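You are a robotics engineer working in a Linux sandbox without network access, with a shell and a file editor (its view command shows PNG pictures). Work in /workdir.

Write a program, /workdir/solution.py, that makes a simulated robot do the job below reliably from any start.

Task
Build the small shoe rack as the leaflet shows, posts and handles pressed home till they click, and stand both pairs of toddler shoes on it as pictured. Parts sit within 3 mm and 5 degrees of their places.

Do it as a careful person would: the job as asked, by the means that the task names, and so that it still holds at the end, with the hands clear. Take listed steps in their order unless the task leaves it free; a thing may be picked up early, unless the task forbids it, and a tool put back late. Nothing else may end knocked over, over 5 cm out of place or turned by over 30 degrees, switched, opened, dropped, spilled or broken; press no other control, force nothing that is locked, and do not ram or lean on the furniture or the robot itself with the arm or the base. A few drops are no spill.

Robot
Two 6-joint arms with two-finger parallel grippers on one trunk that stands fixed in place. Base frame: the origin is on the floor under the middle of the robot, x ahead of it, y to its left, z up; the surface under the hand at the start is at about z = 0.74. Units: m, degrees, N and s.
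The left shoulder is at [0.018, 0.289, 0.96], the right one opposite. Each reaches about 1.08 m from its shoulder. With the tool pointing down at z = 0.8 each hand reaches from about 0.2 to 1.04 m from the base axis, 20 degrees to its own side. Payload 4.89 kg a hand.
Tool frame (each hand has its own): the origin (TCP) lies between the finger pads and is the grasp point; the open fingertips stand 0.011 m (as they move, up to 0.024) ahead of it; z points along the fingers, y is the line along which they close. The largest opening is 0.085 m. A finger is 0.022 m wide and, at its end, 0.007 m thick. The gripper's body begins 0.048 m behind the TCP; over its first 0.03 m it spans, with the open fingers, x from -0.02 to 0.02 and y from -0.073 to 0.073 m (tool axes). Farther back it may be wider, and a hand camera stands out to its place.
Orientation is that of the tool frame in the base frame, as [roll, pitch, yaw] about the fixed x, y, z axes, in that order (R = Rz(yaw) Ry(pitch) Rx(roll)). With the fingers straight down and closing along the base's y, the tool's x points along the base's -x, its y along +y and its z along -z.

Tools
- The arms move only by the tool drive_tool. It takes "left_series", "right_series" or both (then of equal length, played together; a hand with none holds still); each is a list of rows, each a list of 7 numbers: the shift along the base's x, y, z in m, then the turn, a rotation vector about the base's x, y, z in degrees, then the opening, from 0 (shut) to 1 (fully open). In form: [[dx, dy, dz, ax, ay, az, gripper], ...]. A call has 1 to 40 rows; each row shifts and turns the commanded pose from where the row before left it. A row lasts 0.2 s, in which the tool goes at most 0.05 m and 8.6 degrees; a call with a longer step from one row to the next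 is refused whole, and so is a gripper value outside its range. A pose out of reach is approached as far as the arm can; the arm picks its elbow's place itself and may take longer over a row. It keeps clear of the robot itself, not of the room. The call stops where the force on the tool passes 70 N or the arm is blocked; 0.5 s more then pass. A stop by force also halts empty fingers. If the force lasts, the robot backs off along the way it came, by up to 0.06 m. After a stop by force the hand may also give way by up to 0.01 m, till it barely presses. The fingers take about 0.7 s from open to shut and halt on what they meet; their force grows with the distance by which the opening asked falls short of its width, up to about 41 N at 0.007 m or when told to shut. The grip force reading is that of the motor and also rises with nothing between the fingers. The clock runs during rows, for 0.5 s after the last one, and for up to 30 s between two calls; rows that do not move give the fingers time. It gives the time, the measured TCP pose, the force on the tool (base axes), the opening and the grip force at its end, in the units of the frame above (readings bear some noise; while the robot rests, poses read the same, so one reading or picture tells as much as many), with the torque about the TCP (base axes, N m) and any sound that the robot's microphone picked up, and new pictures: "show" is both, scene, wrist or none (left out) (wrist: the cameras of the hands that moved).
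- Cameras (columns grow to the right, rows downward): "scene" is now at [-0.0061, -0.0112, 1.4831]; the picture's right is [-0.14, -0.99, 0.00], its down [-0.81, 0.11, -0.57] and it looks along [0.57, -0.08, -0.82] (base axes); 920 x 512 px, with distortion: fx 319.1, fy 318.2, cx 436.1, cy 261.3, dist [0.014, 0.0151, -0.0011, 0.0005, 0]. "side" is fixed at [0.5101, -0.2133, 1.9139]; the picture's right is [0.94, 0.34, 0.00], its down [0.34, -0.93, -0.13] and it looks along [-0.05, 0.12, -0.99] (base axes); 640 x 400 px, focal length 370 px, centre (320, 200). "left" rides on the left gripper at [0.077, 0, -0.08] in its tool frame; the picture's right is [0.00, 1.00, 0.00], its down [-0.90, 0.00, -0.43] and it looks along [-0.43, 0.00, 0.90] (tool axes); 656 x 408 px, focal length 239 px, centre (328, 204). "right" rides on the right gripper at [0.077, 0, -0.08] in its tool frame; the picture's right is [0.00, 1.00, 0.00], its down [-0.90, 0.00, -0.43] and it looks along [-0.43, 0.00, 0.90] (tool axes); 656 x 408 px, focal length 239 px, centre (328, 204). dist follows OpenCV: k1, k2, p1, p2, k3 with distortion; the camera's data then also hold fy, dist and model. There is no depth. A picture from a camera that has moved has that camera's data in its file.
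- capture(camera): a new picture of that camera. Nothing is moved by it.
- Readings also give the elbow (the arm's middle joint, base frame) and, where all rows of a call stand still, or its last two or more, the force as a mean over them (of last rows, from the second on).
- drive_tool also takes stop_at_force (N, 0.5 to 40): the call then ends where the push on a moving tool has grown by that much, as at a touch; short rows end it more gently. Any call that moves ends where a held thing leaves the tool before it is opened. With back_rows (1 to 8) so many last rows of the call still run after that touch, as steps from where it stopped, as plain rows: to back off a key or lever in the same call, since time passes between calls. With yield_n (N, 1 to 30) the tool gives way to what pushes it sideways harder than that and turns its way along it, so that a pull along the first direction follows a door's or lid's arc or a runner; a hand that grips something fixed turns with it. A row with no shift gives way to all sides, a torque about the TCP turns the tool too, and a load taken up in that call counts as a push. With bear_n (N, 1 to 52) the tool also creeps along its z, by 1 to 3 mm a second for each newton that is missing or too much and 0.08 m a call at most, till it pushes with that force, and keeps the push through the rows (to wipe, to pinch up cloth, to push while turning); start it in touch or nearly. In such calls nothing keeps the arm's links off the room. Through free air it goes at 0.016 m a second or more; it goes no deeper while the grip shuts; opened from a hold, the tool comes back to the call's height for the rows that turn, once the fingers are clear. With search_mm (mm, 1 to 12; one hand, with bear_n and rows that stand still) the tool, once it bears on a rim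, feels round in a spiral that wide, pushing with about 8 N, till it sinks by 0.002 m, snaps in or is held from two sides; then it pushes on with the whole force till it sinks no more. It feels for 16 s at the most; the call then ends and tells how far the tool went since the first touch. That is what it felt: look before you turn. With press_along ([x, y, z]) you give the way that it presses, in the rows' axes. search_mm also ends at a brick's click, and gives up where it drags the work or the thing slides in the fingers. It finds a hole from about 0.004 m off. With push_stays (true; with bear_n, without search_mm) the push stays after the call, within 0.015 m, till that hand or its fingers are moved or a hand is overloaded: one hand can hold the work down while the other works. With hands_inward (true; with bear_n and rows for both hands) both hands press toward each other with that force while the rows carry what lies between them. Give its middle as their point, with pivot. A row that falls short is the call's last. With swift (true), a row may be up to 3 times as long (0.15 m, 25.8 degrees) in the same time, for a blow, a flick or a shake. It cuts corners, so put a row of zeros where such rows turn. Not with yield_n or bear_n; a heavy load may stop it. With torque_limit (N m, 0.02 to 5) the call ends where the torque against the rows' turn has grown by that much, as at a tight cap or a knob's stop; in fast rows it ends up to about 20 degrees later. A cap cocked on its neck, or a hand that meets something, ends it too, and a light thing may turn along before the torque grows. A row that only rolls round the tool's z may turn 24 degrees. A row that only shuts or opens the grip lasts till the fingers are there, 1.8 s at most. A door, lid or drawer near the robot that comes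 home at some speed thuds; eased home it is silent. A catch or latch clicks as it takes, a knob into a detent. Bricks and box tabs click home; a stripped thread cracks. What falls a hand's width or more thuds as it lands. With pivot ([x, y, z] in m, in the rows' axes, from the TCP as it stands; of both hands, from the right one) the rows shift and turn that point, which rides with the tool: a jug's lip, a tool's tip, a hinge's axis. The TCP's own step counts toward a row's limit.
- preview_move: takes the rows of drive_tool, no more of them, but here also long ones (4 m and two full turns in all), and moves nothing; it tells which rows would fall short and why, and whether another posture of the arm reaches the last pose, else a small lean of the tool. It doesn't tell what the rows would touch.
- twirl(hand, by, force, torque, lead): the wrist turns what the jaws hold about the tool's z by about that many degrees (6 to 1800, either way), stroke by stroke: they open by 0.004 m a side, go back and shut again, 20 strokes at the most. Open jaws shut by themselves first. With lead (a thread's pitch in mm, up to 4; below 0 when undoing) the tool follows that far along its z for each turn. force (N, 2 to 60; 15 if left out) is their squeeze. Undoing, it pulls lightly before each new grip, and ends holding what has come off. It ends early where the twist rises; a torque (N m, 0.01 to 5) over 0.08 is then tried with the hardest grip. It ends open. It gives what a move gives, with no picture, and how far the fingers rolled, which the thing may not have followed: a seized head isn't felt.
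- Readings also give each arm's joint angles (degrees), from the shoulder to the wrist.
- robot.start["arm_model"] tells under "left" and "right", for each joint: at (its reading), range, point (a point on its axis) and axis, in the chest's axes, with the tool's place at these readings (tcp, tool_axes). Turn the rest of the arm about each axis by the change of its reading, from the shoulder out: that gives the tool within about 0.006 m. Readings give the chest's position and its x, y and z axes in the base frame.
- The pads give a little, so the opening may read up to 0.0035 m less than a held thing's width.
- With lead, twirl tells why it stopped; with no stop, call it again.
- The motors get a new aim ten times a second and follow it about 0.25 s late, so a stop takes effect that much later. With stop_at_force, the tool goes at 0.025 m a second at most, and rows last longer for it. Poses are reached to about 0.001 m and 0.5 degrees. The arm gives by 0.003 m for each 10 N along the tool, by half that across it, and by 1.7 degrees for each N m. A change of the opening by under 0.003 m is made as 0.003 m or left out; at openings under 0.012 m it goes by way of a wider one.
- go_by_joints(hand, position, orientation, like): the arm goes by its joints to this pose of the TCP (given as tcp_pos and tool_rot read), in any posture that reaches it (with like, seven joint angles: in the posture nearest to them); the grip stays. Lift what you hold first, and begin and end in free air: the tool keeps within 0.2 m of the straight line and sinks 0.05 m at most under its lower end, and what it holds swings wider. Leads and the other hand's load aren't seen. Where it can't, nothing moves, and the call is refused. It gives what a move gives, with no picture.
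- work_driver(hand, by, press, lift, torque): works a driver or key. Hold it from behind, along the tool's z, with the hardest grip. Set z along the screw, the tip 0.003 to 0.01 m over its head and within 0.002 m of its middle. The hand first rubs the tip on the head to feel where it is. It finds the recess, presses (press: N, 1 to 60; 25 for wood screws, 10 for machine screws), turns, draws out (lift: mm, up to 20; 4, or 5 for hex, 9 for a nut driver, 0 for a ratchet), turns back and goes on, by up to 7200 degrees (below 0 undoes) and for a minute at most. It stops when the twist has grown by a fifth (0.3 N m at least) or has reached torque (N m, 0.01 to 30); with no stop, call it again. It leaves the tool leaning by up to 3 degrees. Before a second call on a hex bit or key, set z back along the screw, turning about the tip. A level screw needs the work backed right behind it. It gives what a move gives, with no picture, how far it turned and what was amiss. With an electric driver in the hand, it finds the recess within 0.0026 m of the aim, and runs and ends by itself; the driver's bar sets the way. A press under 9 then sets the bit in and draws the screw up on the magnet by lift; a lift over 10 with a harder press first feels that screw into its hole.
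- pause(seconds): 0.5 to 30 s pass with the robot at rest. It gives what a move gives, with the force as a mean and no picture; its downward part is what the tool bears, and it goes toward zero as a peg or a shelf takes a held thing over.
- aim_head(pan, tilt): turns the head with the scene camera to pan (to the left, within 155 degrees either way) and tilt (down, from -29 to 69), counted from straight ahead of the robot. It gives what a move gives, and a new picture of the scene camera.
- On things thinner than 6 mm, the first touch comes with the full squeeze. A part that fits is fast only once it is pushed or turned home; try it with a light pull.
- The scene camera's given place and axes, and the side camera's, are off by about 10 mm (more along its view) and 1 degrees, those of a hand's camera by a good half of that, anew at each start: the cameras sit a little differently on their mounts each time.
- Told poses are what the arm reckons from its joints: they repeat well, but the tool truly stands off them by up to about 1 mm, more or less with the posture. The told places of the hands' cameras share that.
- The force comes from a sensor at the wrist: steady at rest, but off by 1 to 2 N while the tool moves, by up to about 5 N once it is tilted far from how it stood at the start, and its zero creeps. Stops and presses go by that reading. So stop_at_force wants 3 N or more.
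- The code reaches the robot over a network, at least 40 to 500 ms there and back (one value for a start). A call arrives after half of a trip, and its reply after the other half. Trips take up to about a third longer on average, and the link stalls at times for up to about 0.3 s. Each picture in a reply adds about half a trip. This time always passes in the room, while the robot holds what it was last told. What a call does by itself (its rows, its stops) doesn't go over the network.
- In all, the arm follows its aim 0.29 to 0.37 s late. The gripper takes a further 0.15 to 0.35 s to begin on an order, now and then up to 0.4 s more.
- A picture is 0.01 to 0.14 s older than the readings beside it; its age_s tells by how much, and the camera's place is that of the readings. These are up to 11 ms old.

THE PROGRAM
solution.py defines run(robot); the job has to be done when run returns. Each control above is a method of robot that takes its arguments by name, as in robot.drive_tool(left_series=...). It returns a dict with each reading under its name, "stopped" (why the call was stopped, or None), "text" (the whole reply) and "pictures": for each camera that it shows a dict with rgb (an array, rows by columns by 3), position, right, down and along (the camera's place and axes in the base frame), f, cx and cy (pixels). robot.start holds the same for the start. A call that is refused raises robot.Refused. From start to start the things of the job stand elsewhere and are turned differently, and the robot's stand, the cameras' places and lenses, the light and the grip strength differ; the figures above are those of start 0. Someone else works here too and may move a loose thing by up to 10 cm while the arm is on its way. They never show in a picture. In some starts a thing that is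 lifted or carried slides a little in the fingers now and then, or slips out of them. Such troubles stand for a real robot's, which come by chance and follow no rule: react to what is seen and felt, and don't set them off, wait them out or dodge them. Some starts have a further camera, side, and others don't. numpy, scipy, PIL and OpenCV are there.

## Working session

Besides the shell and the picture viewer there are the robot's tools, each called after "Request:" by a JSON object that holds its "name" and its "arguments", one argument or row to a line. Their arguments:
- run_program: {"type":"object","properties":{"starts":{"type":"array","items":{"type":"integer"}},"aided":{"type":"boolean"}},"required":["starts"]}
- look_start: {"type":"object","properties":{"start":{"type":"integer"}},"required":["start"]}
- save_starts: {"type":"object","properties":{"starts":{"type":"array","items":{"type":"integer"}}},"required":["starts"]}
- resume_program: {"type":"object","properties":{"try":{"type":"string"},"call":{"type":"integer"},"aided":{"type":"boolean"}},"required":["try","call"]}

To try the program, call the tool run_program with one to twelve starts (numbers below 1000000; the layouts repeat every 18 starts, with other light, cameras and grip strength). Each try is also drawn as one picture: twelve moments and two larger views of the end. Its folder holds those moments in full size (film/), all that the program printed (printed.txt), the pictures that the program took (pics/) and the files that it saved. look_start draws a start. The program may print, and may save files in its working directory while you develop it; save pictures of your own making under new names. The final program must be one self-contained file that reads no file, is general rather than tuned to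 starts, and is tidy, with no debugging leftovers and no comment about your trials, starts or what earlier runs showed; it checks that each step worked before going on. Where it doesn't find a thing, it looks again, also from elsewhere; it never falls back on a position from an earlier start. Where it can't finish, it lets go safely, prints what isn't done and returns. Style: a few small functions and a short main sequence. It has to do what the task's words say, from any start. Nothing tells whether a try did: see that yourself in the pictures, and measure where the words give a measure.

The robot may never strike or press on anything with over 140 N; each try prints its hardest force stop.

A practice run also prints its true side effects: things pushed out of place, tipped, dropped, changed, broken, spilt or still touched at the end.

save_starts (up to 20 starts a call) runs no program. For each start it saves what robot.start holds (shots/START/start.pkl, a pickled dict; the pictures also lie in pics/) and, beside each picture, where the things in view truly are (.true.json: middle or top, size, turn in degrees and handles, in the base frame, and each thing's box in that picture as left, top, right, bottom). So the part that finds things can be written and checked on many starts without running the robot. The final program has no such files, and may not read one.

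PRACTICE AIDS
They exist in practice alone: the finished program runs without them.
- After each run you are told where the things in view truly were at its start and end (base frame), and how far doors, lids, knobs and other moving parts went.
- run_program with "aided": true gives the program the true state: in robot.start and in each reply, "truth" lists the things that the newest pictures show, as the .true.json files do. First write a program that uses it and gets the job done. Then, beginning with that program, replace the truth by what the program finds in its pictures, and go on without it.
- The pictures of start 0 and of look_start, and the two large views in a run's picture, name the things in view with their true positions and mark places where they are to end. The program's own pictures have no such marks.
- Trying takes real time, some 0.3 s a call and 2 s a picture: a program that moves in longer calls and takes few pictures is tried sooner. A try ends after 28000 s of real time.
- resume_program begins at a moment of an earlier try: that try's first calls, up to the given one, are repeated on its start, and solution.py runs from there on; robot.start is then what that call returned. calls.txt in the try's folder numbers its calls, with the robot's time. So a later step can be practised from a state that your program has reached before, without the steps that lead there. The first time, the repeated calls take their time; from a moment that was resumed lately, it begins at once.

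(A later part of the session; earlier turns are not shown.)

```bash
cd /workdir && ls -la . src dev && cat dev/mk.sh && cat src/a_shapes.py
```

```text
.:
total 92
drwxr-xr-x  9 agent agent  4096 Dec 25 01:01 .
drwxr-xr-x 22 root  root   4096 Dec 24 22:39 ..
drwxr-xr-x  2 agent agent  4096 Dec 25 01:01 dev
drwxr-xr-x  2 agent agent  4096 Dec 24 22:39 pics
drwxr-xr-x 22 agent agent  4096 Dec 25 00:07 runs
drwxr-xr-x 20 agent agent  4096 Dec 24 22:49 shots
-rw-r--r--  1 agent agent 54354 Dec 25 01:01 solution.py
drwxr-xr-x  2 agent agent  4096 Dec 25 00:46 src
drwxr-xr-x  3 agent agent  4096 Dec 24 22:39 start0
drwxr-xr-x  2 agent agent  4096 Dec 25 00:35 v

dev:
total 160
drwxr-xr-x 2 agent agent 4096 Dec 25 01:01 .
drwxr-xr-x 9 agent agent 4096 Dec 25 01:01 ..
-rw-r--r-- 1 agent agent 1773 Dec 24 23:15 base.py
-rw-r--r-- 1 agent agent 1177 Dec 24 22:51 e1.py
-rw-r--r-- 1 agent agent 2990 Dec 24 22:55 e2.py
-rw-r--r-- 1 agent agent 2969 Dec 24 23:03 e3.py
-rw-r--r-- 1 agent agent 2565 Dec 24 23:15 e4.py
-rw-r--r-- 1 agent agent 4251 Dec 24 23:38 e5.py
-rw-r--r-- 1 agent agent 3971 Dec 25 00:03 e6.py
-rw-r--r-- 1 agent agent 7345 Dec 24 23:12 geo.py
-rw-r--r-- 1 agent agent 1621 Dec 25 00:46 h.py
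-rw-r--r-- 1 agent agent 4416 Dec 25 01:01 log.py
-rw-r--r-- 1 agent agent  809 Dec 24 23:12 m1.py
-rw-r--r-- 1 agent agent  928 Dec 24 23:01 m2.py
-rw-r--r-- 1 agent agent 2088 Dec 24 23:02 m3.py
-rw-r--r-- 1 agent agent 1647 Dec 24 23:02 m4.py
-rw-r--r-- 1 agent agent 1191 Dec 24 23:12 m5.py
-rw-r--r-- 1 agent agent 2548 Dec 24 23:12 m6.py
-rw-r--r-- 1 agent agent  833 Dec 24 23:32 m7.py
-rw-r--r-- 1 agent agent  554 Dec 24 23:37 m8.py
-rw-r--r-- 1 agent agent 1228 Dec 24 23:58 m9.py
-rw-r--r-- 1 agent agent  176 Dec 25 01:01 mk.sh
-rw-r--r-- 1 agent agent  682 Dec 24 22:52 mont.py
-rw-r--r-- 1 agent agent 3185 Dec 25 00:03 motion.py
-rw-r--r-- 1 agent agent 1008 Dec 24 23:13 shoe.npy
-rw-r--r-- 1 agent agent  774 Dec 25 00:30 t0.py
-rw-r--r-- 1 agent agent  891 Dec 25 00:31 t1.py
-rw-r--r-- 1 agent agent 1044 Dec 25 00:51 t10.py
-rw-r--r-- 1 agent agent  565 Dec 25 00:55 t11.py
-rw-r--r-- 1 agent agent 1780 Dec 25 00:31 t2.py
-rw-r--r-- 1 agent agent  475 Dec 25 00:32 t3.py
-rw-r--r-- 1 agent agent 2218 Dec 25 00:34 t4.py
-rw-r--r-- 1 agent agent  765 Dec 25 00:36 t5.py
-rw-r--r-- 1 agent agent 1553 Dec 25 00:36 t6.py
-rw-r--r-- 1 agent agent 2464 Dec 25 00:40 t7.py
-rw-r--r-- 1 agent agent  786 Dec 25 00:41 t8.py
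-rw-r--r-- 1 agent agent 1858 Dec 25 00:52 t9.py

src:
total 68
drwxr-xr-x 2 agent agent  4096 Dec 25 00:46 .
drwxr-xr-x 9 agent agent  4096 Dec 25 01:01 ..
-rw-r--r-- 1 agent agent 11022 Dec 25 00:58 a_shapes.py
-rw-r--r-- 1 agent agent 14050 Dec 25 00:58 b_vision.py
-rw-r--r-- 1 agent agent  4232 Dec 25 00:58 c_arm.py
-rw-r--r-- 1 agent agent 13429 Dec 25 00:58 d_bench.py
-rw-r--r-- 1 agent agent  7205 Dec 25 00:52 e_steps.py
cd /workdir; cat src/a_shapes.py src/b_vision.py src/c_arm.py src/d_bench.py src/e_steps.py "$@" > solution.py; python3 -c "import solution" ; rm -f log.txt; wc -l solution.py
"""Builds the small shoe rack as its leaflet shows and stands both pairs of shoes on it.

Poses are 4 x 4 matrices in the base frame (m, degrees); shapes are given in mm. A part's own
frame has x along its length, y along the line on which the fingers close, and z up.
"""
from dataclasses import dataclass, replace
from functools import cache
from itertools import product

import cv2
import numpy as np
from numpy.linalg import inv, norm
from scipy.spatial import ConvexHull
from scipy.spatial.transform import Rotation


# ---------------------------------------------------------------- frames

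def frame(x=0, y=0, z=0, rx=0, ry=0, rz=0):
    T = np.eye(4)
    if rx or ry or rz:
        T[:3, :3] = Rotation.from_euler('xyz', [rx, ry, rz], degrees=True).as_matrix()
    T[:3, 3] = x, y, z
    return T


def mm(x=0, y=0, z=0, **turns):
    return frame(x / 1000, y / 1000, z / 1000, **turns)


def twist(shift, turn):
    T = frame(*shift)
    T[:3, :3] = Rotation.from_rotvec(turn, degrees=True).as_matrix()
    return T


def turn_of(T):
    return Rotation.from_matrix(T[:3, :3]).as_rotvec(degrees=True)


def apply(T, points):
    return np.asarray(points) @ T[:3, :3].T + T[:3, 3]


def angle(a, b):
    return np.degrees(np.arctan2(norm(np.cross(a, b)), np.dot(a, b)))


def heading(T):
    return np.degrees(np.arctan2(T[1, 0], T[0, 0]))


def wrap(degrees):
    return (degrees + 180) % 360 - 180


def up(T, height):
    return frame(z=height) @ T


def back(T, distance):
    return T @ frame(z=-distance)


UP = np.array([0, 0, 1.0])
DOWN = frame(ry=180)


# ---------------------------------------------------------------- shapes

class Piece:
    """A convex piece of one colour. A piece without a colour only hides what is behind it."""

    def __init__(self, colour, corners):
        self.colour, self.corners = colour, np.array(corners) / 1000
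        hull = ConvexHull(self.corners)
        self.planes = np.unique(hull.equations.round(6), axis=0)
        skin = np.vstack([np.linspace(a, b, int(norm(a - b) / 0.003) + 2)
                          for a, b in self.corners[hull.simplices[:, :2]]])
        self.skin = skin[np.unique((skin / 0.004).round(), axis=0, return_index=True)[1]]

    def moved(self, T):
        return Piece(self.colour, 1000 * apply(T, self.corners))

    def gap(self, points):
        """How far the nearest of the points stays outside; below 0 if one is inside."""
        return (points @ self.planes[:, :3].T + self.planes[:, 3]).max(1).min(initial=1)


class Shape:
    """Convex pieces. Coloured points within the telling ones are the marks by which it is found."""

    def __init__(self, pieces, telling=None):
        self.pieces, self.skin = pieces, np.vstack([piece.skin for piece in pieces])
        self.bounds = np.array(list(product(*zip(self.skin.min(0) - 0.001, self.skin.max(0) + 0.001))))
        self.middle = self.bounds.mean(0)
        marks = [(p.colour, point) for p in telling or pieces if p.colour
                 for point in p.skin + np.clip((p.corners.mean(0) - p.skin) / 2, -0.003, 0.003)]
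        self.marks = marks[::len(marks) // 70 + 1]


class Thing:
    """A shape at a pose; the pose is None while the thing is lost."""

    def __init__(self, shape, pose=None, kind=None):
        self.shape, self.pose, self.kind = shape, pose, kind

    def skin(self):
        return apply(self.pose, self.shape.skin)

    def middle(self):
        return apply(self.pose, self.shape.middle)


def box(colour, xs, ys, zs):
    return Piece(colour, list(product(xs, ys, zs)))


def tube(colour, a, b, radius, chamfer=0):
    _, u, v = np.linalg.svd([np.subtract(b, a)])[2]
    turns = np.linspace(0, 2 * np.pi, 24, endpoint=False)[:, None]
    rim = 1.005 * (np.cos(turns) * u + np.sin(turns) * v)
    inward = np.subtract(b, a) * chamfer / norm(np.subtract(b, a))
    return Piece(colour, np.vstack([a + rim * (radius - chamfer), a + inward + rim * radius,
                                    b + rim * (radius - chamfer), b - inward + rim * radius]))


def tier_pieces():
    sockets = [tube('blue', (x, y, 0), (x, y, 34), 13.5) for x in (-60, 60) for y in (-165, 165)]
    beams = [box('blue', (-46.4, 46.4), (y - 12.8, y + 12.8), (9.3, 26.8)) for y in (-165, 165)]
    rods = [tube('white', (x, -156, 18.5), (x, 156, 18.5), 5.5) for x in range(-60, 61, 30)]
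    return sockets + beams + rods


def rail_pieces():
    """Two sockets under a beam; on it six teeth, two pegs and, toward +y, the wall."""
    sockets = [tube('blue', (x, 0, 0), (x, 0, 20), 13) for x in (-60, 60)]
    pegs = [tube('blue', (x, 0, 38), (x, 0, 45.5), 3) for x in (-45, 45)]
    teeth = [box('blue', np.clip((x - 8.3, x + 8.3), -73.5, 73.5), (-13, 7), (25, 37.5))
             for x in range(-75, 76, 30)]
    return sockets + pegs + teeth + [box('blue', (-73.5, 73.5), (-13, 13), (20.4, 25.3)),
                                     box('blue', (-73.5, 73.5), (6.7, 13), (25, 38.3))]


def handle_pieces():
    half = [(-61.7, 0, 8), (-61.7, 0, 27), (-59.7, 0, 34.5), (-54.2, 0, 40), (-46.7, 0, 42)]
    bow = half + [(-x, y, z) for x, y, z in half[::-1]]
    return [box('blue', (-73.5, 73.5), (-12.3, 12.3), (0, 8))] + [
        tube('white', a, b, 6) for a, b in zip(bow, bow[1:])]


# Cuts through a left shoe from heel to toe: x; the sole's bottom, top, left and right;
# the upper's left and right at half height; its top's x, z, left and right.
SHOE_CUTS = [(-67.1, 4.8, 16.8, 4.4, -4.2, 5.5, -6.2, -61.3, 52.2, 4.6, -3.9),
             (-61.6, 3.7, 16.1, 13.8, -13.0, 13.7, -12.7, -58.7, 48.8, 12.5, -11.5),
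             (-50.4, 2.0, 14.9, 19.0, -18.4, 18.1, -16.9, -47.4, 40.7, 17.3, -16.2),
             (-23.8, 3.3, 16.5, 20.8, -17.4, 19.0, -18.2, -24.1, 39.6, 17.4, -16.8),
             (-5.4, 3.9, 15.2, 23.2, -17.3, 20.4, -15.7, -1.4, 50.1, 12.8, -10.8),
             (12.6, 2.8, 13.1, 27.1, -22.5, 22.7, -18.7, 14.7, 45.5, 10.4, -9.0),
             (29.2, 2.6, 14.5, 28.9, -27.6, 22.8, -21.6, 30.3, 36.0, 9.5, -10.7),
             (43.7, 3.8, 14.5, 25.6, -27.2, 19.9, -21.8, 48.6, 32.1, 9.3, -8.0),
             (56.6, 5.8, 17.1, 18.0, -22.0, 12.8, -15.8, 60.8, 29.7, 3.0, -4.7),
             (66.7, 7.2, 19.0, 5.9, -8.1, 2.0, -8.9, 57.7, 24.6, 1.0, -6.0)]
SHOE_TONGUE = [(-22, 15, 66), (-24, 19, 38), (8, 18, 28), (30, 9, 32), (28, 8, 35), (0, 10, 53)]


def shoe_shape(colour, side):
    sole, upper, collar = [], [], []
    for x, z0, z1, left, right, mid_left, mid_right, top_x, z, top_left, top_right in SHOE_CUTS:
        x1 = x * 0.985
        sole.append([(x, y * side, h) for y in (left, right) for h in (z0, z1)])
        collar.append([(top_x, y * side, h) for y in (top_left, top_right) for h in (z, z + 5)])
        upper.append([(x1, y * side, z1) for y in (left - 1, right + 1)] + collar[-1][::2] + [
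            (0.7 * x1 + 0.3 * top_x, y * side, 0.45 * z1 + 0.55 * z) for y in (mid_left, mid_right)])
    pieces = [Piece(tint, a + b) for tint, cuts in (('white', sole), (colour, upper), (None, collar[:4]))
              for a, b in zip(cuts, cuts[1:])]
    tongue = Piece(None, [(x, y * s, z) for x, y, z in SHOE_TONGUE for s in (-1, 1)])
    return Shape(pieces + [tongue], [box(colour, (12, 56), (-20, 20), (16, 26)),
                                     box(colour, (-62, 0), (-18, 18), (20, 24)),
                                     box('white', (-18, 2), (-10, 10), (52, 58))])


@cache
def hand_shape(opening):
    """The gripper in its tool frame, open by so many mm: two pads, their links, body and camera."""
    gap, tip = opening / 2, 24 - 13 * (opening / 85) ** 2.5
    pad = [(x, gap + y, tip + z) for x in (-11, 11) for y, z in ((0, 0), (7, 0), (0, -38), (13, -38))]
    link = [(x, gap + y, tip + z) for x in (-13, 13) for y, z in ((4, -38), (15, -38), (32, -47))]
    link += [(x, y, -90) for x in (-20, 20) for y in (2, 68)]
    return Shape([Piece(None, np.multiply(corners, (1, s, 1))) for corners in (pad, link) for s in (-1, 1)] + [
        box(None, (-20, 20), (-30, 30), (-75, -55)), box(None, (-38, 38), (-40, 40), (-250, -75)),
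        box(None, (60, 105), (-25, 25), (-140, -85))])


# ---------------------------------------------------------------- the parts and their places

@dataclass(eq=False)
class Kind:
    name: str
    shape: Shape
    rests: list            # the ways in which it stands or lies
    twins: list            # the turns that leave it as it was
    grips: list            # tool poses in its frame, each with its width there
    spare: float           # how much wider than that the fingers open
    clicks: bool = False   # it is pressed home
    shoe: str = ''         # the colour of its pair


def grips(width, x, y, z, shifts=(0,), pitches=(0,), rolls=(0,)):
    return [(mm(x + shift, y, z, rx=roll, ry=pitch) @ frame(rz=turn) @ DOWN, width / 1000)
            for shift, pitch, roll, turn in product(shifts, pitches, rolls, (0, 180))]


def turns(rx=(0,), ry=(0,), rz=(0,)):
    return [frame(rz=c) @ frame(rx=a, ry=b) for a, b, c in product(rx, ry, rz)]


def shoe_kind(colour, side):
    return Kind(f'{"left" if side > 0 else "right"} {colour} shoe', shoe_shape(colour, side),
                turns(rx=(0, 90, -90)), turns(),
                grips(38, -18, 2 * side, 41, pitches=(0, 12, -12, 25, -25)) + grips(38, 25, 0, 20, rolls=(90, -90)),
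                0.022, shoe=colour)


TIER = Shape(tier_pieces())
RING = Shape([tube(None, (0, 0, 0), (0, 0, 12), 14.5)])
STANDS = Shape([box(None, (x - 8, x + 8), (-21, 21), (0, 9)) for x in (-105, 105)])
LEAFLET = Shape([box(None, (115, 200), (-350, 350), (-10, 200))])
POST = Kind('post', Shape([tube('white', (-62.5, 0, 0), (62.5, 0, 0), 8, 1.3)]),
            turns(ry=(-90, 0)), turns(rx=range(0, 360, 30), rz=(0, 180)),
            grips(16, 55.5, 0, 0, pitches=(90,))[:1] + grips(16, 45, 0, 0, pitches=(45,)), 0.02, clicks=True)
RAIL = Kind('end rail', Shape(rail_pieces()), turns(rx=(0, 90, -90)), turns(),
            grips(26, 0, 0, 36, (0, 30, -30), (0, 20, -20)) + grips(18, 0, 0, 29.4, rolls=(90, -90)), 0.018)
ROD = Kind('rod', Shape([tube('white', (-171, 0, 0), (171, 0, 0), 5.5, 0.8)]),
           turns(), turns(rx=(0, 15, -15, 30, -30), rz=(0, 180)),
           grips(11, 0, 0, 14, (0, 35, -35, 70, -70)), 0.017)
HANDLE = Kind('handle', Shape(handle_pieces()), turns(rx=(0, 102.2)), turns(rz=(0, 180)),
              grips(12, 0, 0, 47, (0, 25, -25), (0, 20, -20)) + grips(12, 0, 0, 42, (0, 25, -25), rolls=(95,)),
              0.015, clicks=True)
SHOES = [shoe_kind(colour, side) for colour in ('pink', 'teal') for side in (1, -1)]

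# The leaflet's steps: each part's pose in the frame of the rack, whose long side runs along y.
PLACES = ([(POST, mm(x, y, 74.5, ry=-90)) for y in (165, -165) for x in (60, -60)]
          + [(RAIL, mm(0, -165, 117, rz=180)), (RAIL, mm(0, 165, 117))]
          + [(ROD, mm(x, 0, 148, rz=90)) for x in (60, 30, 0, -30, -60)]
          + [(HANDLE, mm(0, y, 155.3)) for y in (-165, 165)]
          + [(shoe, mm(2.5, y, 153.5)) for shoe, y in zip(SHOES, (109, 41, -41, -109))])
```

```bash
cd /workdir && cat src/b_vision.py src/c_arm.py
```

```text
# ---------------------------------------------------------------- pictures

class Camera:
    """What is learnt about a hand's camera: how it sits on its mount, and its colour balance."""

    def __init__(self):
        self.pose, self.grey = np.eye(4), None


class View:
    """One picture of a hand's camera."""

    def __init__(self, picture, camera, hand):
        self.camera, self.hand = camera, hand
        self.told = frame(*picture['position'])
        self.told[:3, :3] = Rotation.from_matrix(
            np.c_[picture['right'], picture['down'], picture['along']]).as_matrix()
        self.lens = np.array([[picture['f'], 0, picture['cx'] - 0.5],
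                              [0, picture['f'], picture['cy'] - 0.5], [0, 0, 1]])
        self.rgb = picture['rgb'].astype(np.float32)
        self.size = self.rgb.shape[1::-1]
        if camera.grey is None:
            camera.grey = mat_colour(self.rgb)
        r, g, b = (self.rgb / camera.grey).transpose(2, 0, 1)
        self.tint = dict(blue=b - r, white=np.minimum(r, b), pink=(r + b) / 2 - g, teal=g - r)
        total, least = (r + g + b) / 3 + 0.1, np.minimum(np.minimum(r, g), b)
        ground = np.maximum(cv2.morphologyEx(cv2.blur(least, (3, 3)), cv2.MORPH_OPEN, np.ones((35, 35))), 0.9)
        self.likeness = {colour: np.clip(value, -1, 1) for colour, value in dict(
            blue=np.minimum(b - r - 0.35 * total, 2 * (b - 1.15 * g)) / total * 6,
            white=np.minimum(least / ground - 1.22, 3 * (least / total - 0.72)) * 5,
            pink=np.minimum(r - g - 0.15 * total, 2 * (b - g)) / total * 10,
            teal=np.minimum(g - r - 0.3 * total, 2 * (1.2 * g - b)) / total * 6,
            wood=np.minimum(r - b - 0.3 * total, 3 * (g - b)) / total * 8).items()}
        for colour in ('pink', 'teal'):
            self.likeness[colour] = cv2.morphologyEx(
                cv2.medianBlur(self.likeness[colour], 3), cv2.MORPH_CLOSE, np.ones((19, 19)))

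    @property
    def pose(self):
        return self.told @ self.camera.pose

    def project(self, points):
        """The pixels and the depths of points."""
        q = apply(inv(self.pose), points)
        return (q @ self.lens.T)[:, :2] / np.maximum(q[:, 2:], 1e-3), q[:, 2]

    def cast(self, things, pixels):
        """The depth and the colour of what the models put at these pixels."""
        rays = np.c_[pixels, np.ones(len(pixels))] @ inv(self.lens).T @ self.pose[:3, :3].T
        depth, colour = np.full(len(rays), np.inf), np.full(len(rays), '', object)

        def within(corners):
            spots = self.project(apply(thing.pose, corners))[0]
            return np.flatnonzero(((pixels >= spots.min(0)) & (pixels <= spots.max(0))).all(1))

        for thing in [self.hand, *things]:
            eye, ways = apply(inv(thing.pose), self.pose[:3, 3]), rays @ thing.pose[:3, :3]
            for piece in thing.shape.pieces if len(within(thing.shape.bounds)) else []:
                i = within(piece.corners)
                slope = ways[i] @ piece.planes[:, :3].T + 1e-12
                reach = -(piece.planes[:, :3] @ eye + piece.planes[:, 3]) / slope
                entry = np.where(slope < 0, reach, 0).max(1)
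                hit = (entry > 0) & (entry < np.minimum(np.where(slope > 0, reach, np.inf).min(1), depth[i]))
                depth[i[hit]], colour[i[hit]] = entry[hit], piece.colour
        return depth, colour

    def uncovered(self, things):
        """A mask that is 1 where neither the hand nor one of the things is."""
        mask = np.ones(self.size[::-1], np.float32)
        for thing in [self.hand, *things]:
            for piece in thing.shape.pieces:
                spots, depth = self.project(apply(thing.pose, piece.corners))
                if depth.min() > 0.001:
                    cv2.fillConvexPoly(mask, cv2.convexHull(spots.round().astype(np.int32)), 0)
        return cv2.erode(mask, np.ones((3, 3)))

    def flatten(self, image, grid, size):
        """An image of this view, laid onto the plane whose cells `grid` takes to the base frame."""
        to_pixels = self.lens @ (inv(self.pose) @ grid)[:3, [0, 1, 3]]
        return cv2.warpPerspective(image, to_pixels, size, flags=cv2.INTER_LINEAR | cv2.WARP_INVERSE_MAP)

    def outline(self, thing, others, step=4):
        """Visible points on the border of each colour of a thing, with their outward normals."""
        points, normals, colours = [np.zeros((0, 3))], [np.zeros((0, 2))], []
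        for piece in thing.shape.pieces:
            corners = apply(thing.pose, piece.corners)
            spots, depth = self.project(corners)
            if piece.colour and depth.min() > 0.01:
                a = cv2.convexHull(spots.astype(np.float32), returnPoints=False)[:, 0]
                b = np.roll(a, -1)
                sides = spots[b] - spots[a]
                way = np.r_[0, np.cumsum(norm(sides, axis=1))]
                e, f = np.divmod(np.interp(np.arange(step / 2, way[-1], step), way, range(len(way))), 1)
                e = e.astype(int)
                f = (f * depth[a[e]] / (f * depth[a[e]] + (1 - f) * depth[b[e]]))[:, None]
                points.append(corners[a[e]] * (1 - f) + corners[b[e]] * f)
                normals.append(sides[e, ::-1] * (1, -1) / np.diff(way)[e, None])
                colours += [piece.colour] * len(e)
        points, normals, colours = np.vstack(points), np.vstack(normals), np.array(colours, object)
        pixels, depth = self.project(points)
        probes = np.vstack([pixels + offset * normals for offset in (-1, 0.3, 3)])
        there, hue = (a.reshape(3, -1) for a in self.cast([thing, *others], probes))
        seen = (hue[0] == colours) & (hue[1:] != colours).all(0) & np.not_equal(hue[2], None)
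        seen &= (there[1] > depth) & (there[2] > depth - 0.003)
        seen &= ((pixels > 4) & (pixels < np.subtract(self.size, 5))).all(1)
        return points[seen], normals[seen], colours[seen]

    def edges(self, thing, others, reach):
        """Outline points, how far (px) the picture's edge lies outside each (nan where there
        is none within reach), and how that changes per metre that the point moves."""
        points, normals, colours = self.outline(thing, others)
        pixels, depth = self.project(points)
        offsets = np.arange(-reach - 2, reach + 2.1, 0.5)
        profile = np.zeros((len(points), len(offsets)))
        for colour, aside in product(set(colours), (-1, 0, 1)):
            i = colours == colour
            line = (pixels + aside * normals[:, ::-1] * (-1, 1))[i, None] + offsets[:, None] * normals[i, None]
            profile[i] += cv2.remap(self.tint[colour], line.astype(np.float32), None, cv2.INTER_LINEAR,
                                    borderMode=cv2.BORDER_REPLICATE) / 3
        fall, offsets = profile[:, :-4] - profile[:, 4:], offsets[3:-3]
        a, b, c = fall[:, :-2], fall[:, 1:-1], fall[:, 2:]
        peaks = np.where((b >= a) & (b >= c) & (b > 0.09), b * np.exp(-0.5 * (offsets / reach) ** 2), 0)
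        best = np.arange(len(points)), peaks.argmax(1)
        miss = offsets[best[1]] + (0.25 * (a - c) / np.minimum(a - 2 * b + c, -1e-6))[best]
        miss[peaks[best] == 0] = np.nan
        slant = ((pixels - self.lens[:2, 2]) * normals).sum(1)
        return points, miss, np.c_[normals * self.lens[0, 0], -slant] / depth[:, None] @ self.pose[:3, :3].T


def mat_colour(rgb):
    """The commonest dull colour in a picture of the whole work."""
    pixels = cv2.blur(rgb, (5, 5))[:rgb.shape[0] // 2].reshape(-1, 3)
    pixels = pixels[np.ptp(pixels, axis=1) < 0.35 * pixels.max(1)]
    colour = np.median(pixels, axis=0)
    for _ in range(10):
        colour = pixels[norm(pixels - colour, axis=1) < 0.25 * norm(colour)].mean(0)
    return colour


def leverage(about, points, pulls):
    """Pixels gained per mm and per degree of a small move in the frame `about`."""
    points, pulls = apply(inv(about), points), pulls @ about[:3, :3]
    return np.c_[pulls / 1000, np.radians(np.cross(points, pulls))]


def adjust(rows, misses, play, drift, reach):
    """A robust least squares step, with each unknown held near its first value within its play."""
    found = ~np.isnan(misses)
    rows, misses, step = rows[found], misses[found], np.zeros(len(play))
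    hold = 1 / np.square(play)
    for scale in (reach / 2, reach / 4, reach / 5, reach / 5):
        weighted = rows.T / (1 + ((misses - rows @ step) / scale) ** 2) / 4
        step = np.linalg.solve(weighted @ rows + np.diag(hold), weighted @ misses - hold * drift)
    return step


def refine(views, thing, others, play, reaches=(6, 4, 2.5), about=None):
    """Moves a thing's model onto the edges in the pictures. `play` says how far (mm, degrees)
    it is likely to be off along and about the axes of the frame `about`."""
    about = frame(*thing.middle()) if about is None else about
    drift = np.zeros(6)
    for reach in reaches:
        points, misses, pulls = map(np.concatenate, zip(*(view.edges(thing, others, reach) for view in views)))
        step = adjust(leverage(about, points, pulls), misses, play, drift, reach)
        moved = about @ twist(step[:3] / 1000, step[3:])
        thing.pose, about, drift = moved @ inv(about) @ thing.pose, moved, drift + step


def support(views, thing, others):
    """The share of a thing's visible outline that lies on an edge in the pictures."""
    misses = np.concatenate([view.edges(thing, others, 2.5)[1] for view in views])
    return np.sum(abs(misses) < 1.5) / (len(misses) + 5)


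def settle(views, thing, others):
    """Fits a thing as it rests or, where that is clearly better, tilted; gives its support."""
    if thing.kind and thing.kind.shoe:
        refine(views, thing, others, (10, 10, 2, 4, 4, 10), (10, 8, 6, 4, 3, 2.5))
    else:
        refine(views, thing, others, (10, 10, 0.05, 0.05, 0.05, 10))
    score, tilted = support(views, thing, others), Thing(thing.shape, thing.pose)
    if thing.kind and 0.3 < score < 0.9:
        refine(views, tilted, others, (10, 10, 6, 8, 8, 10), (8, 6, 4, 3, 2.5))
        if (better := support(views, tilted, others)) > score + 0.08:
            thing.pose, score = tilted.pose, better
    return score


def calibrate(views, tier):
    """Finds how the cameras sit on the hands, and the tier, from many views of the tier."""
    cameras = list({id(view.camera): view.camera for view in views}.values())
    play = np.r_[20, 20, 10, 0.01, 0.01, 3, np.tile([6, 6, 6, 0.7, 0.7, 0.7], len(cameras))]
    drift, ends = np.zeros(len(play)), Shape([piece for piece in TIER.pieces if piece.colour == 'blue'])
    for reach in (14, 12, 9, 6, 4, 3, 2.5):
        tier.shape, rows, misses = ends if reach > 5 else TIER, [], []
        for view in views:
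            points, miss, pulls = view.edges(tier, [], reach)
            own = -leverage(view.pose, points, pulls)
            rows.append(np.hstack([leverage(tier.pose, points, pulls)]
                                  + [own * (camera is view.camera) for camera in cameras]))
            misses.append(miss)
        step = adjust(np.vstack(rows), np.concatenate(misses), play, drift, reach)
        drift += step
        for item, part in zip([tier, *cameras], step.reshape(-1, 6)):
            item.pose = item.pose @ twist(part[:3] / 1000, part[3:])


CELL, RIM = 0.004, 50


def guesses(views, shape, rests, others, corner, size):
    """The few poses at which the shape's marks best meet their colours where nothing known is.
    It is tried in each rest and heading on a level grid of `size` cells that begins at `corner`."""
    masks, (colours, marks) = [view.uncovered(others) for view in views], zip(*shape.marks)

    @cache
    def layer(colour, level):
        grid = frame(*corner + CELL * np.array([-RIM, -RIM, level])) @ np.diag([CELL, CELL, 1, 1])
        votes = sum(view.flatten(np.dstack([view.likeness[colour] * mask, mask]), grid, np.add(size, 2 * RIM))
                    for view, mask in zip(views, masks))
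        return (votes[..., 0] - 0.15) / (votes[..., 1] + 0.5)

    def peaks(pose):
        pose[:2, 3] -= apply(pose, shape.middle)[:2]
        cells = (apply(pose, marks) / CELL).round().astype(int) + (RIM, RIM, 0)
        scores = sum(layer(colour, k)[j:j + size[1], i:i + size[0]] for colour, (i, j, k) in zip(colours, cells))
        for _ in range(4):
            _, score, _, cell = cv2.minMaxLoc(scores)
            cv2.circle(scores, cell, 8, -len(marks), -1)
            yield score / len(marks), frame(*corner + CELL * np.r_[cell, 0]) @ pose

    found = []
    for rest in rests:
        steps = int(np.ptp(apply(rest, marks)[:, :2], axis=0).max() / 0.024) * 10 + 1
        tried = [peak for yaw in np.linspace(0, 360, steps, endpoint=False) for peak in peaks(frame(rz=yaw) @ rest)]
        for _ in range(5):
            found += sorted(tried, key=lambda guess: -guess[0])[:1]
            tried = [guess for guess in tried if misfit(guess[1], found[-1][1], shape) > 0.025]
    found.sort(key=lambda guess: -guess[0])
    return [pose for score, pose in found[:12] if score > max(found[0][0] - 0.35, -0.2)]


def misfit(a, b, shape):
    """How far a corner of the shape's bounds moves, at the most, between two poses."""
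    return norm(apply(a, shape.bounds) - apply(b, shape.bounds), axis=1).max()


def lying(shape, turn, level):
    """The pose of a shape that is turned so and rests on this level."""
    return up(turn, level - apply(turn, shape.skin)[:, 2].min())


def filling(views, thing, others):
    """How well the thing's marks meet their colours where nothing known is, from -1 to 1."""
    colours, marks = zip(*thing.shape.marks)
    votes, voters = -0.15, 0.5
    for view in views:
        pixels = view.project(apply(thing.pose, marks))[0].round().astype(int)
        u, v = np.clip(pixels, 0, np.subtract(view.size, 1)).T
        weight = view.uncovered(others)[v, u] * (pixels == np.c_[u, v]).all(1)
        votes = votes + weight * [view.likeness[c][j, i] for c, i, j in zip(colours, u, v)]
        voters = voters + weight
    return np.mean(votes / voters)


# ---------------------------------------------------------------- arms

class Mishap(Exception):
    """A step went wrong; it is worth another try."""


class Arm:
    def __init__(self, robot, name):
        self.robot, self.name, self.side = robot, name, 1 if name == 'left' else -1
        self.shoulder = np.add(robot.start['arm_model'][name]['point'][0], robot.start['chest position'])
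        self.camera, self.opening, self.heard = Camera(), 0.085, ''
        self.read(robot.start)

    def read(self, reply):
        self.pose = frame(*reply[self.name + '_tcp_pos'], *reply[self.name + '_tool_rot'])
        self.width = max(reply[self.name + '_width'], 0)
        self.heard += ''.join(line for line in reply['text'].splitlines() if line.startswith('heard'))

    def wrist(self, T):
        """The arm's heading and its three wrist joints, which stand out sideways from the hand."""
        joint = apply(T, (0, 0, -0.242))
        x, y, _ = joint - self.shoulder
        bearing = np.arctan2(y, x) + self.side * np.arcsin(min(0.134 / np.hypot(x, y), 1))
        across = np.array([-np.sin(bearing), np.cos(bearing), 0])
        link = np.cross(across, T[:3, 2])
        bend = joint + 0.1 * link / (norm(link) + 1e-9)
        return np.degrees(bearing), np.array([joint, bend, bend + 0.134 * self.side * across])

    def stretch(self, T):
        return norm(self.wrist(T)[1][2] - self.shoulder)

    def coordinates(self, T):
        """Position, lean and yaw of a tool pose; the yaw is counted so that the wrist can follow."""
        axis = np.cross(-UP, T[:3, 2])
        lean = axis / (norm(axis) + 1e-12) * angle(-UP, T[:3, 2])
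        yaw, bearing = turn_of(twist(0 * UP, -lean) @ T @ DOWN)[2], self.wrist(T)[0]
        return np.r_[T[:3, 3], lean, bearing + wrap(yaw - bearing)]

    def strain(self, T):
        """How awkward a tool pose is for the arm; infinite if it can't be taken."""
        lean = angle(-UP, T[:3, 2])
        if lean > 76 or not 0.2 < (stretch := self.stretch(T)) < 0.775:
            return np.inf
        yaw = self.coordinates(T)[6]
        if abs(yaw - self.wrist(T)[0]) + lean > 168:
            return np.inf
        return lean / 20 + abs(yaw) / 180 + 20 * max(stretch - 0.73, 0)

    def within_reach(self, T):
        while self.stretch(T) > 0.785:
            way = (self.shoulder - T[:3, 3]) * (1, 1, 0)
            T = frame(*0.005 * way / norm(way)) @ T
        return T

    def between(self, start, goal, pace):
        """The poses of the rows from one pose to another, both included."""
        a, b = self.coordinates(start), self.coordinates(goal)
        count = max(norm((b - a)[:3]) / 0.048, (norm((b - a)[3:6]) + abs(b - a)[6]) / 8.4) / pace
        return [twist(c[:3], c[3:6]) @ frame(rz=c[6]) @ DOWN for c in np.linspace(a, b, int(count) + 2)]

    def drive(self, rows, **options):
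        rows = np.c_[rows, np.full(len(rows), self.opening / 0.085)].tolist()
        for i in range(0, len(rows), 40):
            reply = self.robot.drive_tool(**{self.name + '_series': rows[i:i + 40]}, **options)
            self.read(reply)
            if reply['stopped'] and ('left the tool' in reply['stopped'] or not options):
                raise Mishap(reply['stopped'])
            if reply['stopped']:
                return

    def move(self, *goals, pace=1, **options):
        """Goes through the poses and comes to rest at each."""
        rows = []
        for start, goal in zip([self.pose, *goals], goals):
            poses = self.between(start, goal, pace)
            rows += [[*(b - a)[:3, 3], *turn_of(b @ inv(a))] for a, b in zip(poses, poses[1:])] + [STILL]
        self.drive(rows + [STILL], **options)

    def feel(self, *goals, force=4):
        """Goes slowly toward the poses and stops at a touch."""
        self.move(*goals, pace=0.1, stop_at_force=force)

    def grip(self, opening):
        self.opening = opening
        self.drive([STILL])

    def holds(self):
        return self.opening == 0 and self.width > 0.005

    def look(self):
        picture = self.robot.capture(camera=self.name)['pictures'][self.name]
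        return View(picture, self.camera, Thing(hand_shape(round(1000 * self.width)), self.pose))


STILL = [0] * 6
```

```bash
cd /workdir && cat src/d_bench.py
```

```text
# ---------------------------------------------------------------- what is on the table

class Failure(Exception):
    """The job can't go on."""


@dataclass
class Move:
    """One way of carrying a part: the tool's poses are given in the part's frame."""
    cost: float
    arm: Arm
    take: np.ndarray
    width: float
    grip: np.ndarray
    goal: np.ndarray = None   # the part's pose when it is let go
    rest: np.ndarray = None   # where it comes to rest, if this is only a stop on its way


class Bench:
    """The arms, and all that is known of the things before them."""

    def __init__(self, robot):
        self.arms = [Arm(robot, 'left'), Arm(robot, 'right')]
        self.arm = self.arms[1]
        self.rack = Thing(TIER)
        self.parts = [Thing(kind.shape, kind=kind) for kind, _ in PLACES]
        self.holders, self.spots = [], []
        self.origin, self.wall = None, np.inf

    def others(self, *but):
        return [t for t in [self.rack, *self.parts, *self.holders] if t.pose is not None and t not in but]

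    def obstacles(self, *but):
        return np.vstack([thing.skin() for thing in self.others(*but)])

    def build_in(self, part, place):
        self.rack.shape = Shape(self.rack.shape.pieces + [piece.moved(place) for piece in part.shape.pieces])
        self.parts.remove(part)


def room(bench, arm, T, pieces, obstacles):
    """The least gap between pieces that ride on the tool, or the wrist, and the things around."""
    near = apply(inv(T), obstacles)
    near = near[(abs(near[:, 1]) < 0.1) & (abs(near[:, 0]) < 0.26) & (near[:, 2] < 0.14)]
    corners, joints = apply(T, np.vstack([piece.corners for piece in pieces])), arm.wrist(T)[1]
    return min(*(piece.gap(near) for piece in pieces), bench.wall - corners[:, 1].max(),
               corners[:, 2].min() - bench.origin[2] + 0.004, joints[:, 2].min() - bench.origin[2] - 0.07,
               bench.wall - joints[:, 1].max() - 0.07,
               min(norm(obstacles[::5] - joint, axis=1).min() for joint in joints) - 0.06)


def load(arm, part, in_hand):
    """The pieces that ride on the tool: the hand, and a box round the part that it holds."""
    return hand_shape(round(1000 * arm.width)).pieces + (
        [Piece(None, 1000 * apply(in_hand, part.shape.bounds))] if part else [])


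def use(bench, arm):
    if arm is not bench.arm:
        park(bench)
        bench.arm = arm
    return arm


def park(bench):
    arm = bench.arm
    y = min(0.42, bench.wall - 0.25) if arm.side > 0 else -0.5
    arm.opening = 0.085
    arm.move(arm.within_reach(up(arm.pose, max(1.1 - arm.pose[2, 3], 0))), frame(0.38, y, 1.15) @ DOWN)


def travel(bench, goal, part=None, via=()):
    """Rises just enough to pass over all things, goes across and comes down to the goal."""
    arm, path, obstacles = bench.arm, [], bench.obstacles(part)
    pieces = load(arm, part, part and inv(arm.pose) @ part.pose)
    pieces += hand_shape(round(1000 * arm.opening)).pieces[:4]
    stops = [arm.pose, *via, goal]
    for a, b in zip(stops, stops[1:]):
        for z in max(a[2, 3], b[2, 3]) + np.arange(0, 0.3, 0.012):
            leg = [arm.within_reach(up(T, z - T[2, 3])) for T in (a, b)]
            if all(room(bench, arm, T, pieces, obstacles) > 0.012 for T in arm.between(*leg, 0.4)) or z > 1.12:
                break
        path += leg
    path = [b for a, b in zip([arm.pose, *path], [*path, arm.within_reach(goal)]) if not np.allclose(a, b, atol=1e-4)]
    carry(arm, part, lambda: arm.move(*path))


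def carry(arm, part, motion):
    """Runs a motion of the arm, and keeps the pose of the part that it holds up to date."""
    in_hand = part and inv(arm.pose) @ part.pose
    try:
        motion()
    finally:
        if part:
            part.pose = arm.pose @ in_hand
    if part and not arm.holds():
        raise Mishap(f'the {part.kind.name} slipped out')


def look_at(bench, thing, yaw=0):
    """A picture from above, with the whole thing in it."""
    skin, arm = thing.skin(), bench.arm
    length = np.ptp(apply(frame(rz=-yaw), skin)[:, 0])
    x, y, _ = thing.middle()
    T = frame(x, y, skin[:, 2].max() + max(0.11, 0.85 * length), rz=yaw) @ frame(x=-0.015) @ DOWN
    T[1, 3] -= max(arm.wrist(T)[1][:, 1].max() + 0.085 - bench.wall, 0)
    travel(bench, T)
    return arm.look()


# ---------------------------------------------------------------- finding things

SEEN = 0.6


def confirm(bench, views, thing):
    """Corrects a thing's pose from the pictures, and tells whether it is still about there."""
    trial = Thing(thing.shape, thing.pose, thing.kind)
    found = settle(views, trial, bench.others(thing)) > SEEN
    if found:
        thing.pose = trial.pose
    return found


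def ways_to_rest(kind):
    """How a part may be found: as it is laid out, else toppled, else leaning or on top of things."""
    laid_out = [(rest, 0.0075 * (kind is ROD)) for rest in kind.rests[:2 if kind is HANDLE else 1]]
    toppled = [(rest, 0) for rest in kind.rests]
    anyhow = list(product(kind.rests, (0.012, 0.024, 0.036, 0.1535)))
    anyhow += [(slope @ rest, 0) for slope in turns(ry=(5, 12, 22, 35, 55, 70)) for rest in kind.rests]
    return [[lying(kind.shape, *way) for way in ways] for ways in (laid_out, toppled, anyhow)]


def search(bench, views, lost, rests):
    """Finds one of some lost parts that look alike."""
    kind, others, best = lost[0].kind, bench.others(), (0, None, None)
    known = others + [Thing(LEAFLET, frame(*bench.origin))]
    poses = guesses(views, kind.shape, rests, known, bench.origin - (0.34, 0.6, 0), (114, 308))
    for part, pose in product({part.kind: part for part in lost}.values(), poses):
        trial = Thing(part.shape, pose, part.kind)
        score, fill = settle(views, trial, others), filling(views, trial, known)
        if score > SEEN and fill > (-0.2 if kind.shoe else 0.2) and score + fill / 4 > best[0]:
            best = score + fill / 4, part, trial.pose
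    if best[1]:
        best[1].pose = best[2]
    return best[1]


def search_all(bench, views):
    for stage, alike in product(range(3), ([ROD], [RAIL], [HANDLE], SHOES[:2], SHOES[2:], [POST])):
        while lost := [part for part in bench.parts if part.kind in alike and part.pose is None]:
            if not search(bench, views, lost, ways_to_rest(alike[0])[stage]):
                break


def find_rack(bench, views, corner, size):
    best = SEEN
    for pose in guesses(views, bench.rack.shape, turns(), [], corner, size):
        trial = Thing(bench.rack.shape, pose)
        if abs(heading(pose)) < 90 and (score := settle(views, trial, [])) > best:
            bench.rack.pose, best = trial.pose, score
    return best > SEEN


def find_wall(bench, view):
    """The wall begins where the table's wooden top ends on the left."""
    bench.origin = bench.rack.pose[:3, 3].copy()
    grid = frame(*bench.origin - (0.12, 0, 0.012)) @ np.diag([CELL, CELL, 1, 1])
    wooden = view.flatten(view.likeness['wood'], grid, (20, 230)).mean(1) > 0.3
    bench.wall = bench.origin[1] + CELL * np.flatnonzero(wooden).max(initial=0)
    return wooden.any()


def survey(bench, views=(), shift=0):
    """Looks over the whole table, checks all that was known and searches for all that is lost."""
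    views = list(views)
    for arm in sorted(bench.arms, key=lambda arm: arm is not bench.arm):
        use(bench, arm).opening = 0.085
        for x, y, z in ((-0.16, 0.1, 0.3), (-0.03, 0.2, 0.36), (-0.13, 0.36, 0.3)):
            x, y, z = bench.origin + (x + shift, arm.side * (y - 2 * shift), z)
            travel(bench, frame(x, min(y, bench.wall - 0.24), z) @ DOWN)
            views.append(arm.look())
    if not confirm(bench, views, bench.rack):
        find_rack(bench, views, bench.origin - (0.2, 0.2, 0), (80, 100))
    for part in bench.parts:
        if part.pose is not None and not confirm(bench, views, part):
            part.pose = None
    search_all(bench, views)


def find_tier(bench):
    """Takes an overview, from elsewhere if need be; finds the tier and the wall beside the table."""
    arm = use(bench, bench.arms[0])
    for x, y in ((0.48, 0.1), (0.56, 0), (0.42, 0.2)):
        arm.move(up(arm.pose, 1.15 - arm.pose[2, 3]), frame(x, y, 1.15) @ DOWN)
        view = arm.look()
        if find_rack(bench, [view], np.array([0.3, -0.4, 0.745]), (150, 200)) and find_wall(bench, view):
            return view
    raise Failure("the rack's bottom tier can't be seen")


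def get_to_know(bench):
    """Finds the tier, learns on it how the cameras sit, and finds the parts and their holders."""
    views = [find_tier(bench)]
    for arm in bench.arms:
        use(bench, arm)
        for yaw, lean, distance in ((0, 0, 0.36), (-85, 28, 0.3), (0, 30, 0.3), (85, 28, 0.3)):
            aim = frame(*bench.origin, rz=yaw * arm.side) @ frame(ry=-lean - 11.5) @ frame(z=distance + 0.03, ry=11.5)
            travel(bench, aim @ DOWN @ frame(-0.077, 0, 0.08))
            views.append(arm.look())
    calibrate(views, bench.rack)
    if support(views, bench.rack, []) < SEEN:
        raise Failure("the cameras don't agree on where the tier is")
    find_wall(bench, views[0])
    survey(bench, views[:1])
    for part in bench.parts:
        if part.pose is not None:
            spot = frame(*part.middle()[:2], bench.origin[2], rz=heading(part.pose))
            bench.spots.append(spot[:3, 3])
            bench.holders += [Thing(shape, spot) for kind, shape in ((POST, RING), (ROD, STANDS)) if part.kind is kind]


# ---------------------------------------------------------------- choosing a grip

APPROACH, HOVER, RELEASE = 0.05, 0.035, 0.01


def awkwardness(bench, arm, T, opening, obstacles, extra=()):
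    """The cost of having the hand at a pose and drawing it back from there; infinite if it can't."""
    cost = arm.strain(T)
    if cost == np.inf or apply(T, (0, 0, -0.2))[0] > bench.origin[0] + 0.13:
        return np.inf
    hand = hand_shape(round(1000 * opening)).pieces
    gap = min(room(bench, arm, T, hand, obstacles), room(bench, arm, back(T, APPROACH), hand, obstacles),
              *(piece.gap(apply(inv(T), obstacles)) - 0.008 for piece in extra))
    return cost + 300 * max(0.004 - gap, 0) if gap > -0.003 else np.inf


def ways_to_take(bench, part, pose):
    """For each arm and grip, the easiest way of taking the part as it lies at this pose."""
    kind, obstacles, moves = part.kind, bench.obstacles(part), []
    leans = [mm(z=30, rx=a) @ mm(z=-30) for a in ((0, 10, -10, 20, -20) if kind.shoe else (0,))]
    for arm, (grip, width) in product(bench.arms, kind.grips):
        ways = []
        for twin, lean in product(kind.twins, leans):
            T = pose @ twin @ lean @ grip
            sunk = bench.origin[2] - apply(T, hand_shape(round(1000 * width)).pieces[0].corners)[:, 2].min()
            if T[2, 2] < -0.5 and (sunk < 0 or abs(T[2, 1]) < 0.2):
                short = max(sunk, 0) / -T[2, 2]
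                cost = awkwardness(bench, arm, back(T, short), width + kind.spare, obstacles)
                cost += 15 * abs(grip[0, 3] - kind.grips[0][0][0, 3]) + 0.3 * (arm is not bench.arm)
                ways.append(Move(cost, arm, back(twin @ lean @ grip, short), width, back(grip, short)))
        moves += sorted(ways, key=lambda move: move.cost)[:1]
    return [move for move in moves if move.cost < np.inf]


def ways_to_put(bench, part, takes, goal, obstacles, free=False):
    """The moves that bring a part to a goal; `free` asks for room all round the part there."""
    moves = []
    for move, twin in product(takes, part.kind.twins):
        T = goal @ twin @ move.grip
        if move.arm.strain(T) < np.inf:
            extra = [Piece(None, 1000 * apply(inv(move.grip), part.shape.bounds))] if free else []
            cost = awkwardness(bench, move.arm, T, move.width + RELEASE, obstacles, extra)
            moves.append(replace(move, cost=move.cost + cost, goal=goal @ twin))
    return [move for move in moves if move.cost < np.inf]


def plan(bench, part, goal):
    """The easiest move to the goal or, if there is none, to a free spot from which there is one."""
    kind, obstacles, takes = part.kind, bench.obstacles(part), ways_to_take(bench, part, part.pose)
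    if moves := ways_to_put(bench, part, takes, goal, obstacles):
        return min(moves, key=lambda move: move.cost)
    for rolls in [(0,)] + [(a, -a) for a in (20, 25, 30, 36)]:
        moves = []
        for spot, yaw, roll in product(bench.spots, range(0, 360, 45), rolls):
            leaning, rest = (frame(*spot, rz=yaw) @ lying(part.shape, frame(rx=a), 0) for a in (roll, 0))
            moves += [replace(move, cost=move.cost + 3 * norm(spot - part.middle()), rest=rest)
                      for move in ways_to_put(bench, part, takes, leaning, obstacles, free=True)]
        for move in sorted(moves, key=lambda move: move.cost)[:30]:
            if ways_to_put(bench, part, ways_to_take(bench, part, move.rest), goal, obstacles):
                return move
    return None


def choose(bench, kind, goal):
    """The nearest part of this kind that can be moved, and its move."""
    parts = [part for part in bench.parts if part.kind is kind and part.pose is not None]
    for part in sorted(parts, key=lambda part: norm(part.middle() - goal[:3, 3])):
        if move := plan(bench, part, goal):
            return part, move
    raise Mishap(f'no {kind.name} is ' + ('within grasp' if parts else 'to be seen'))
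```

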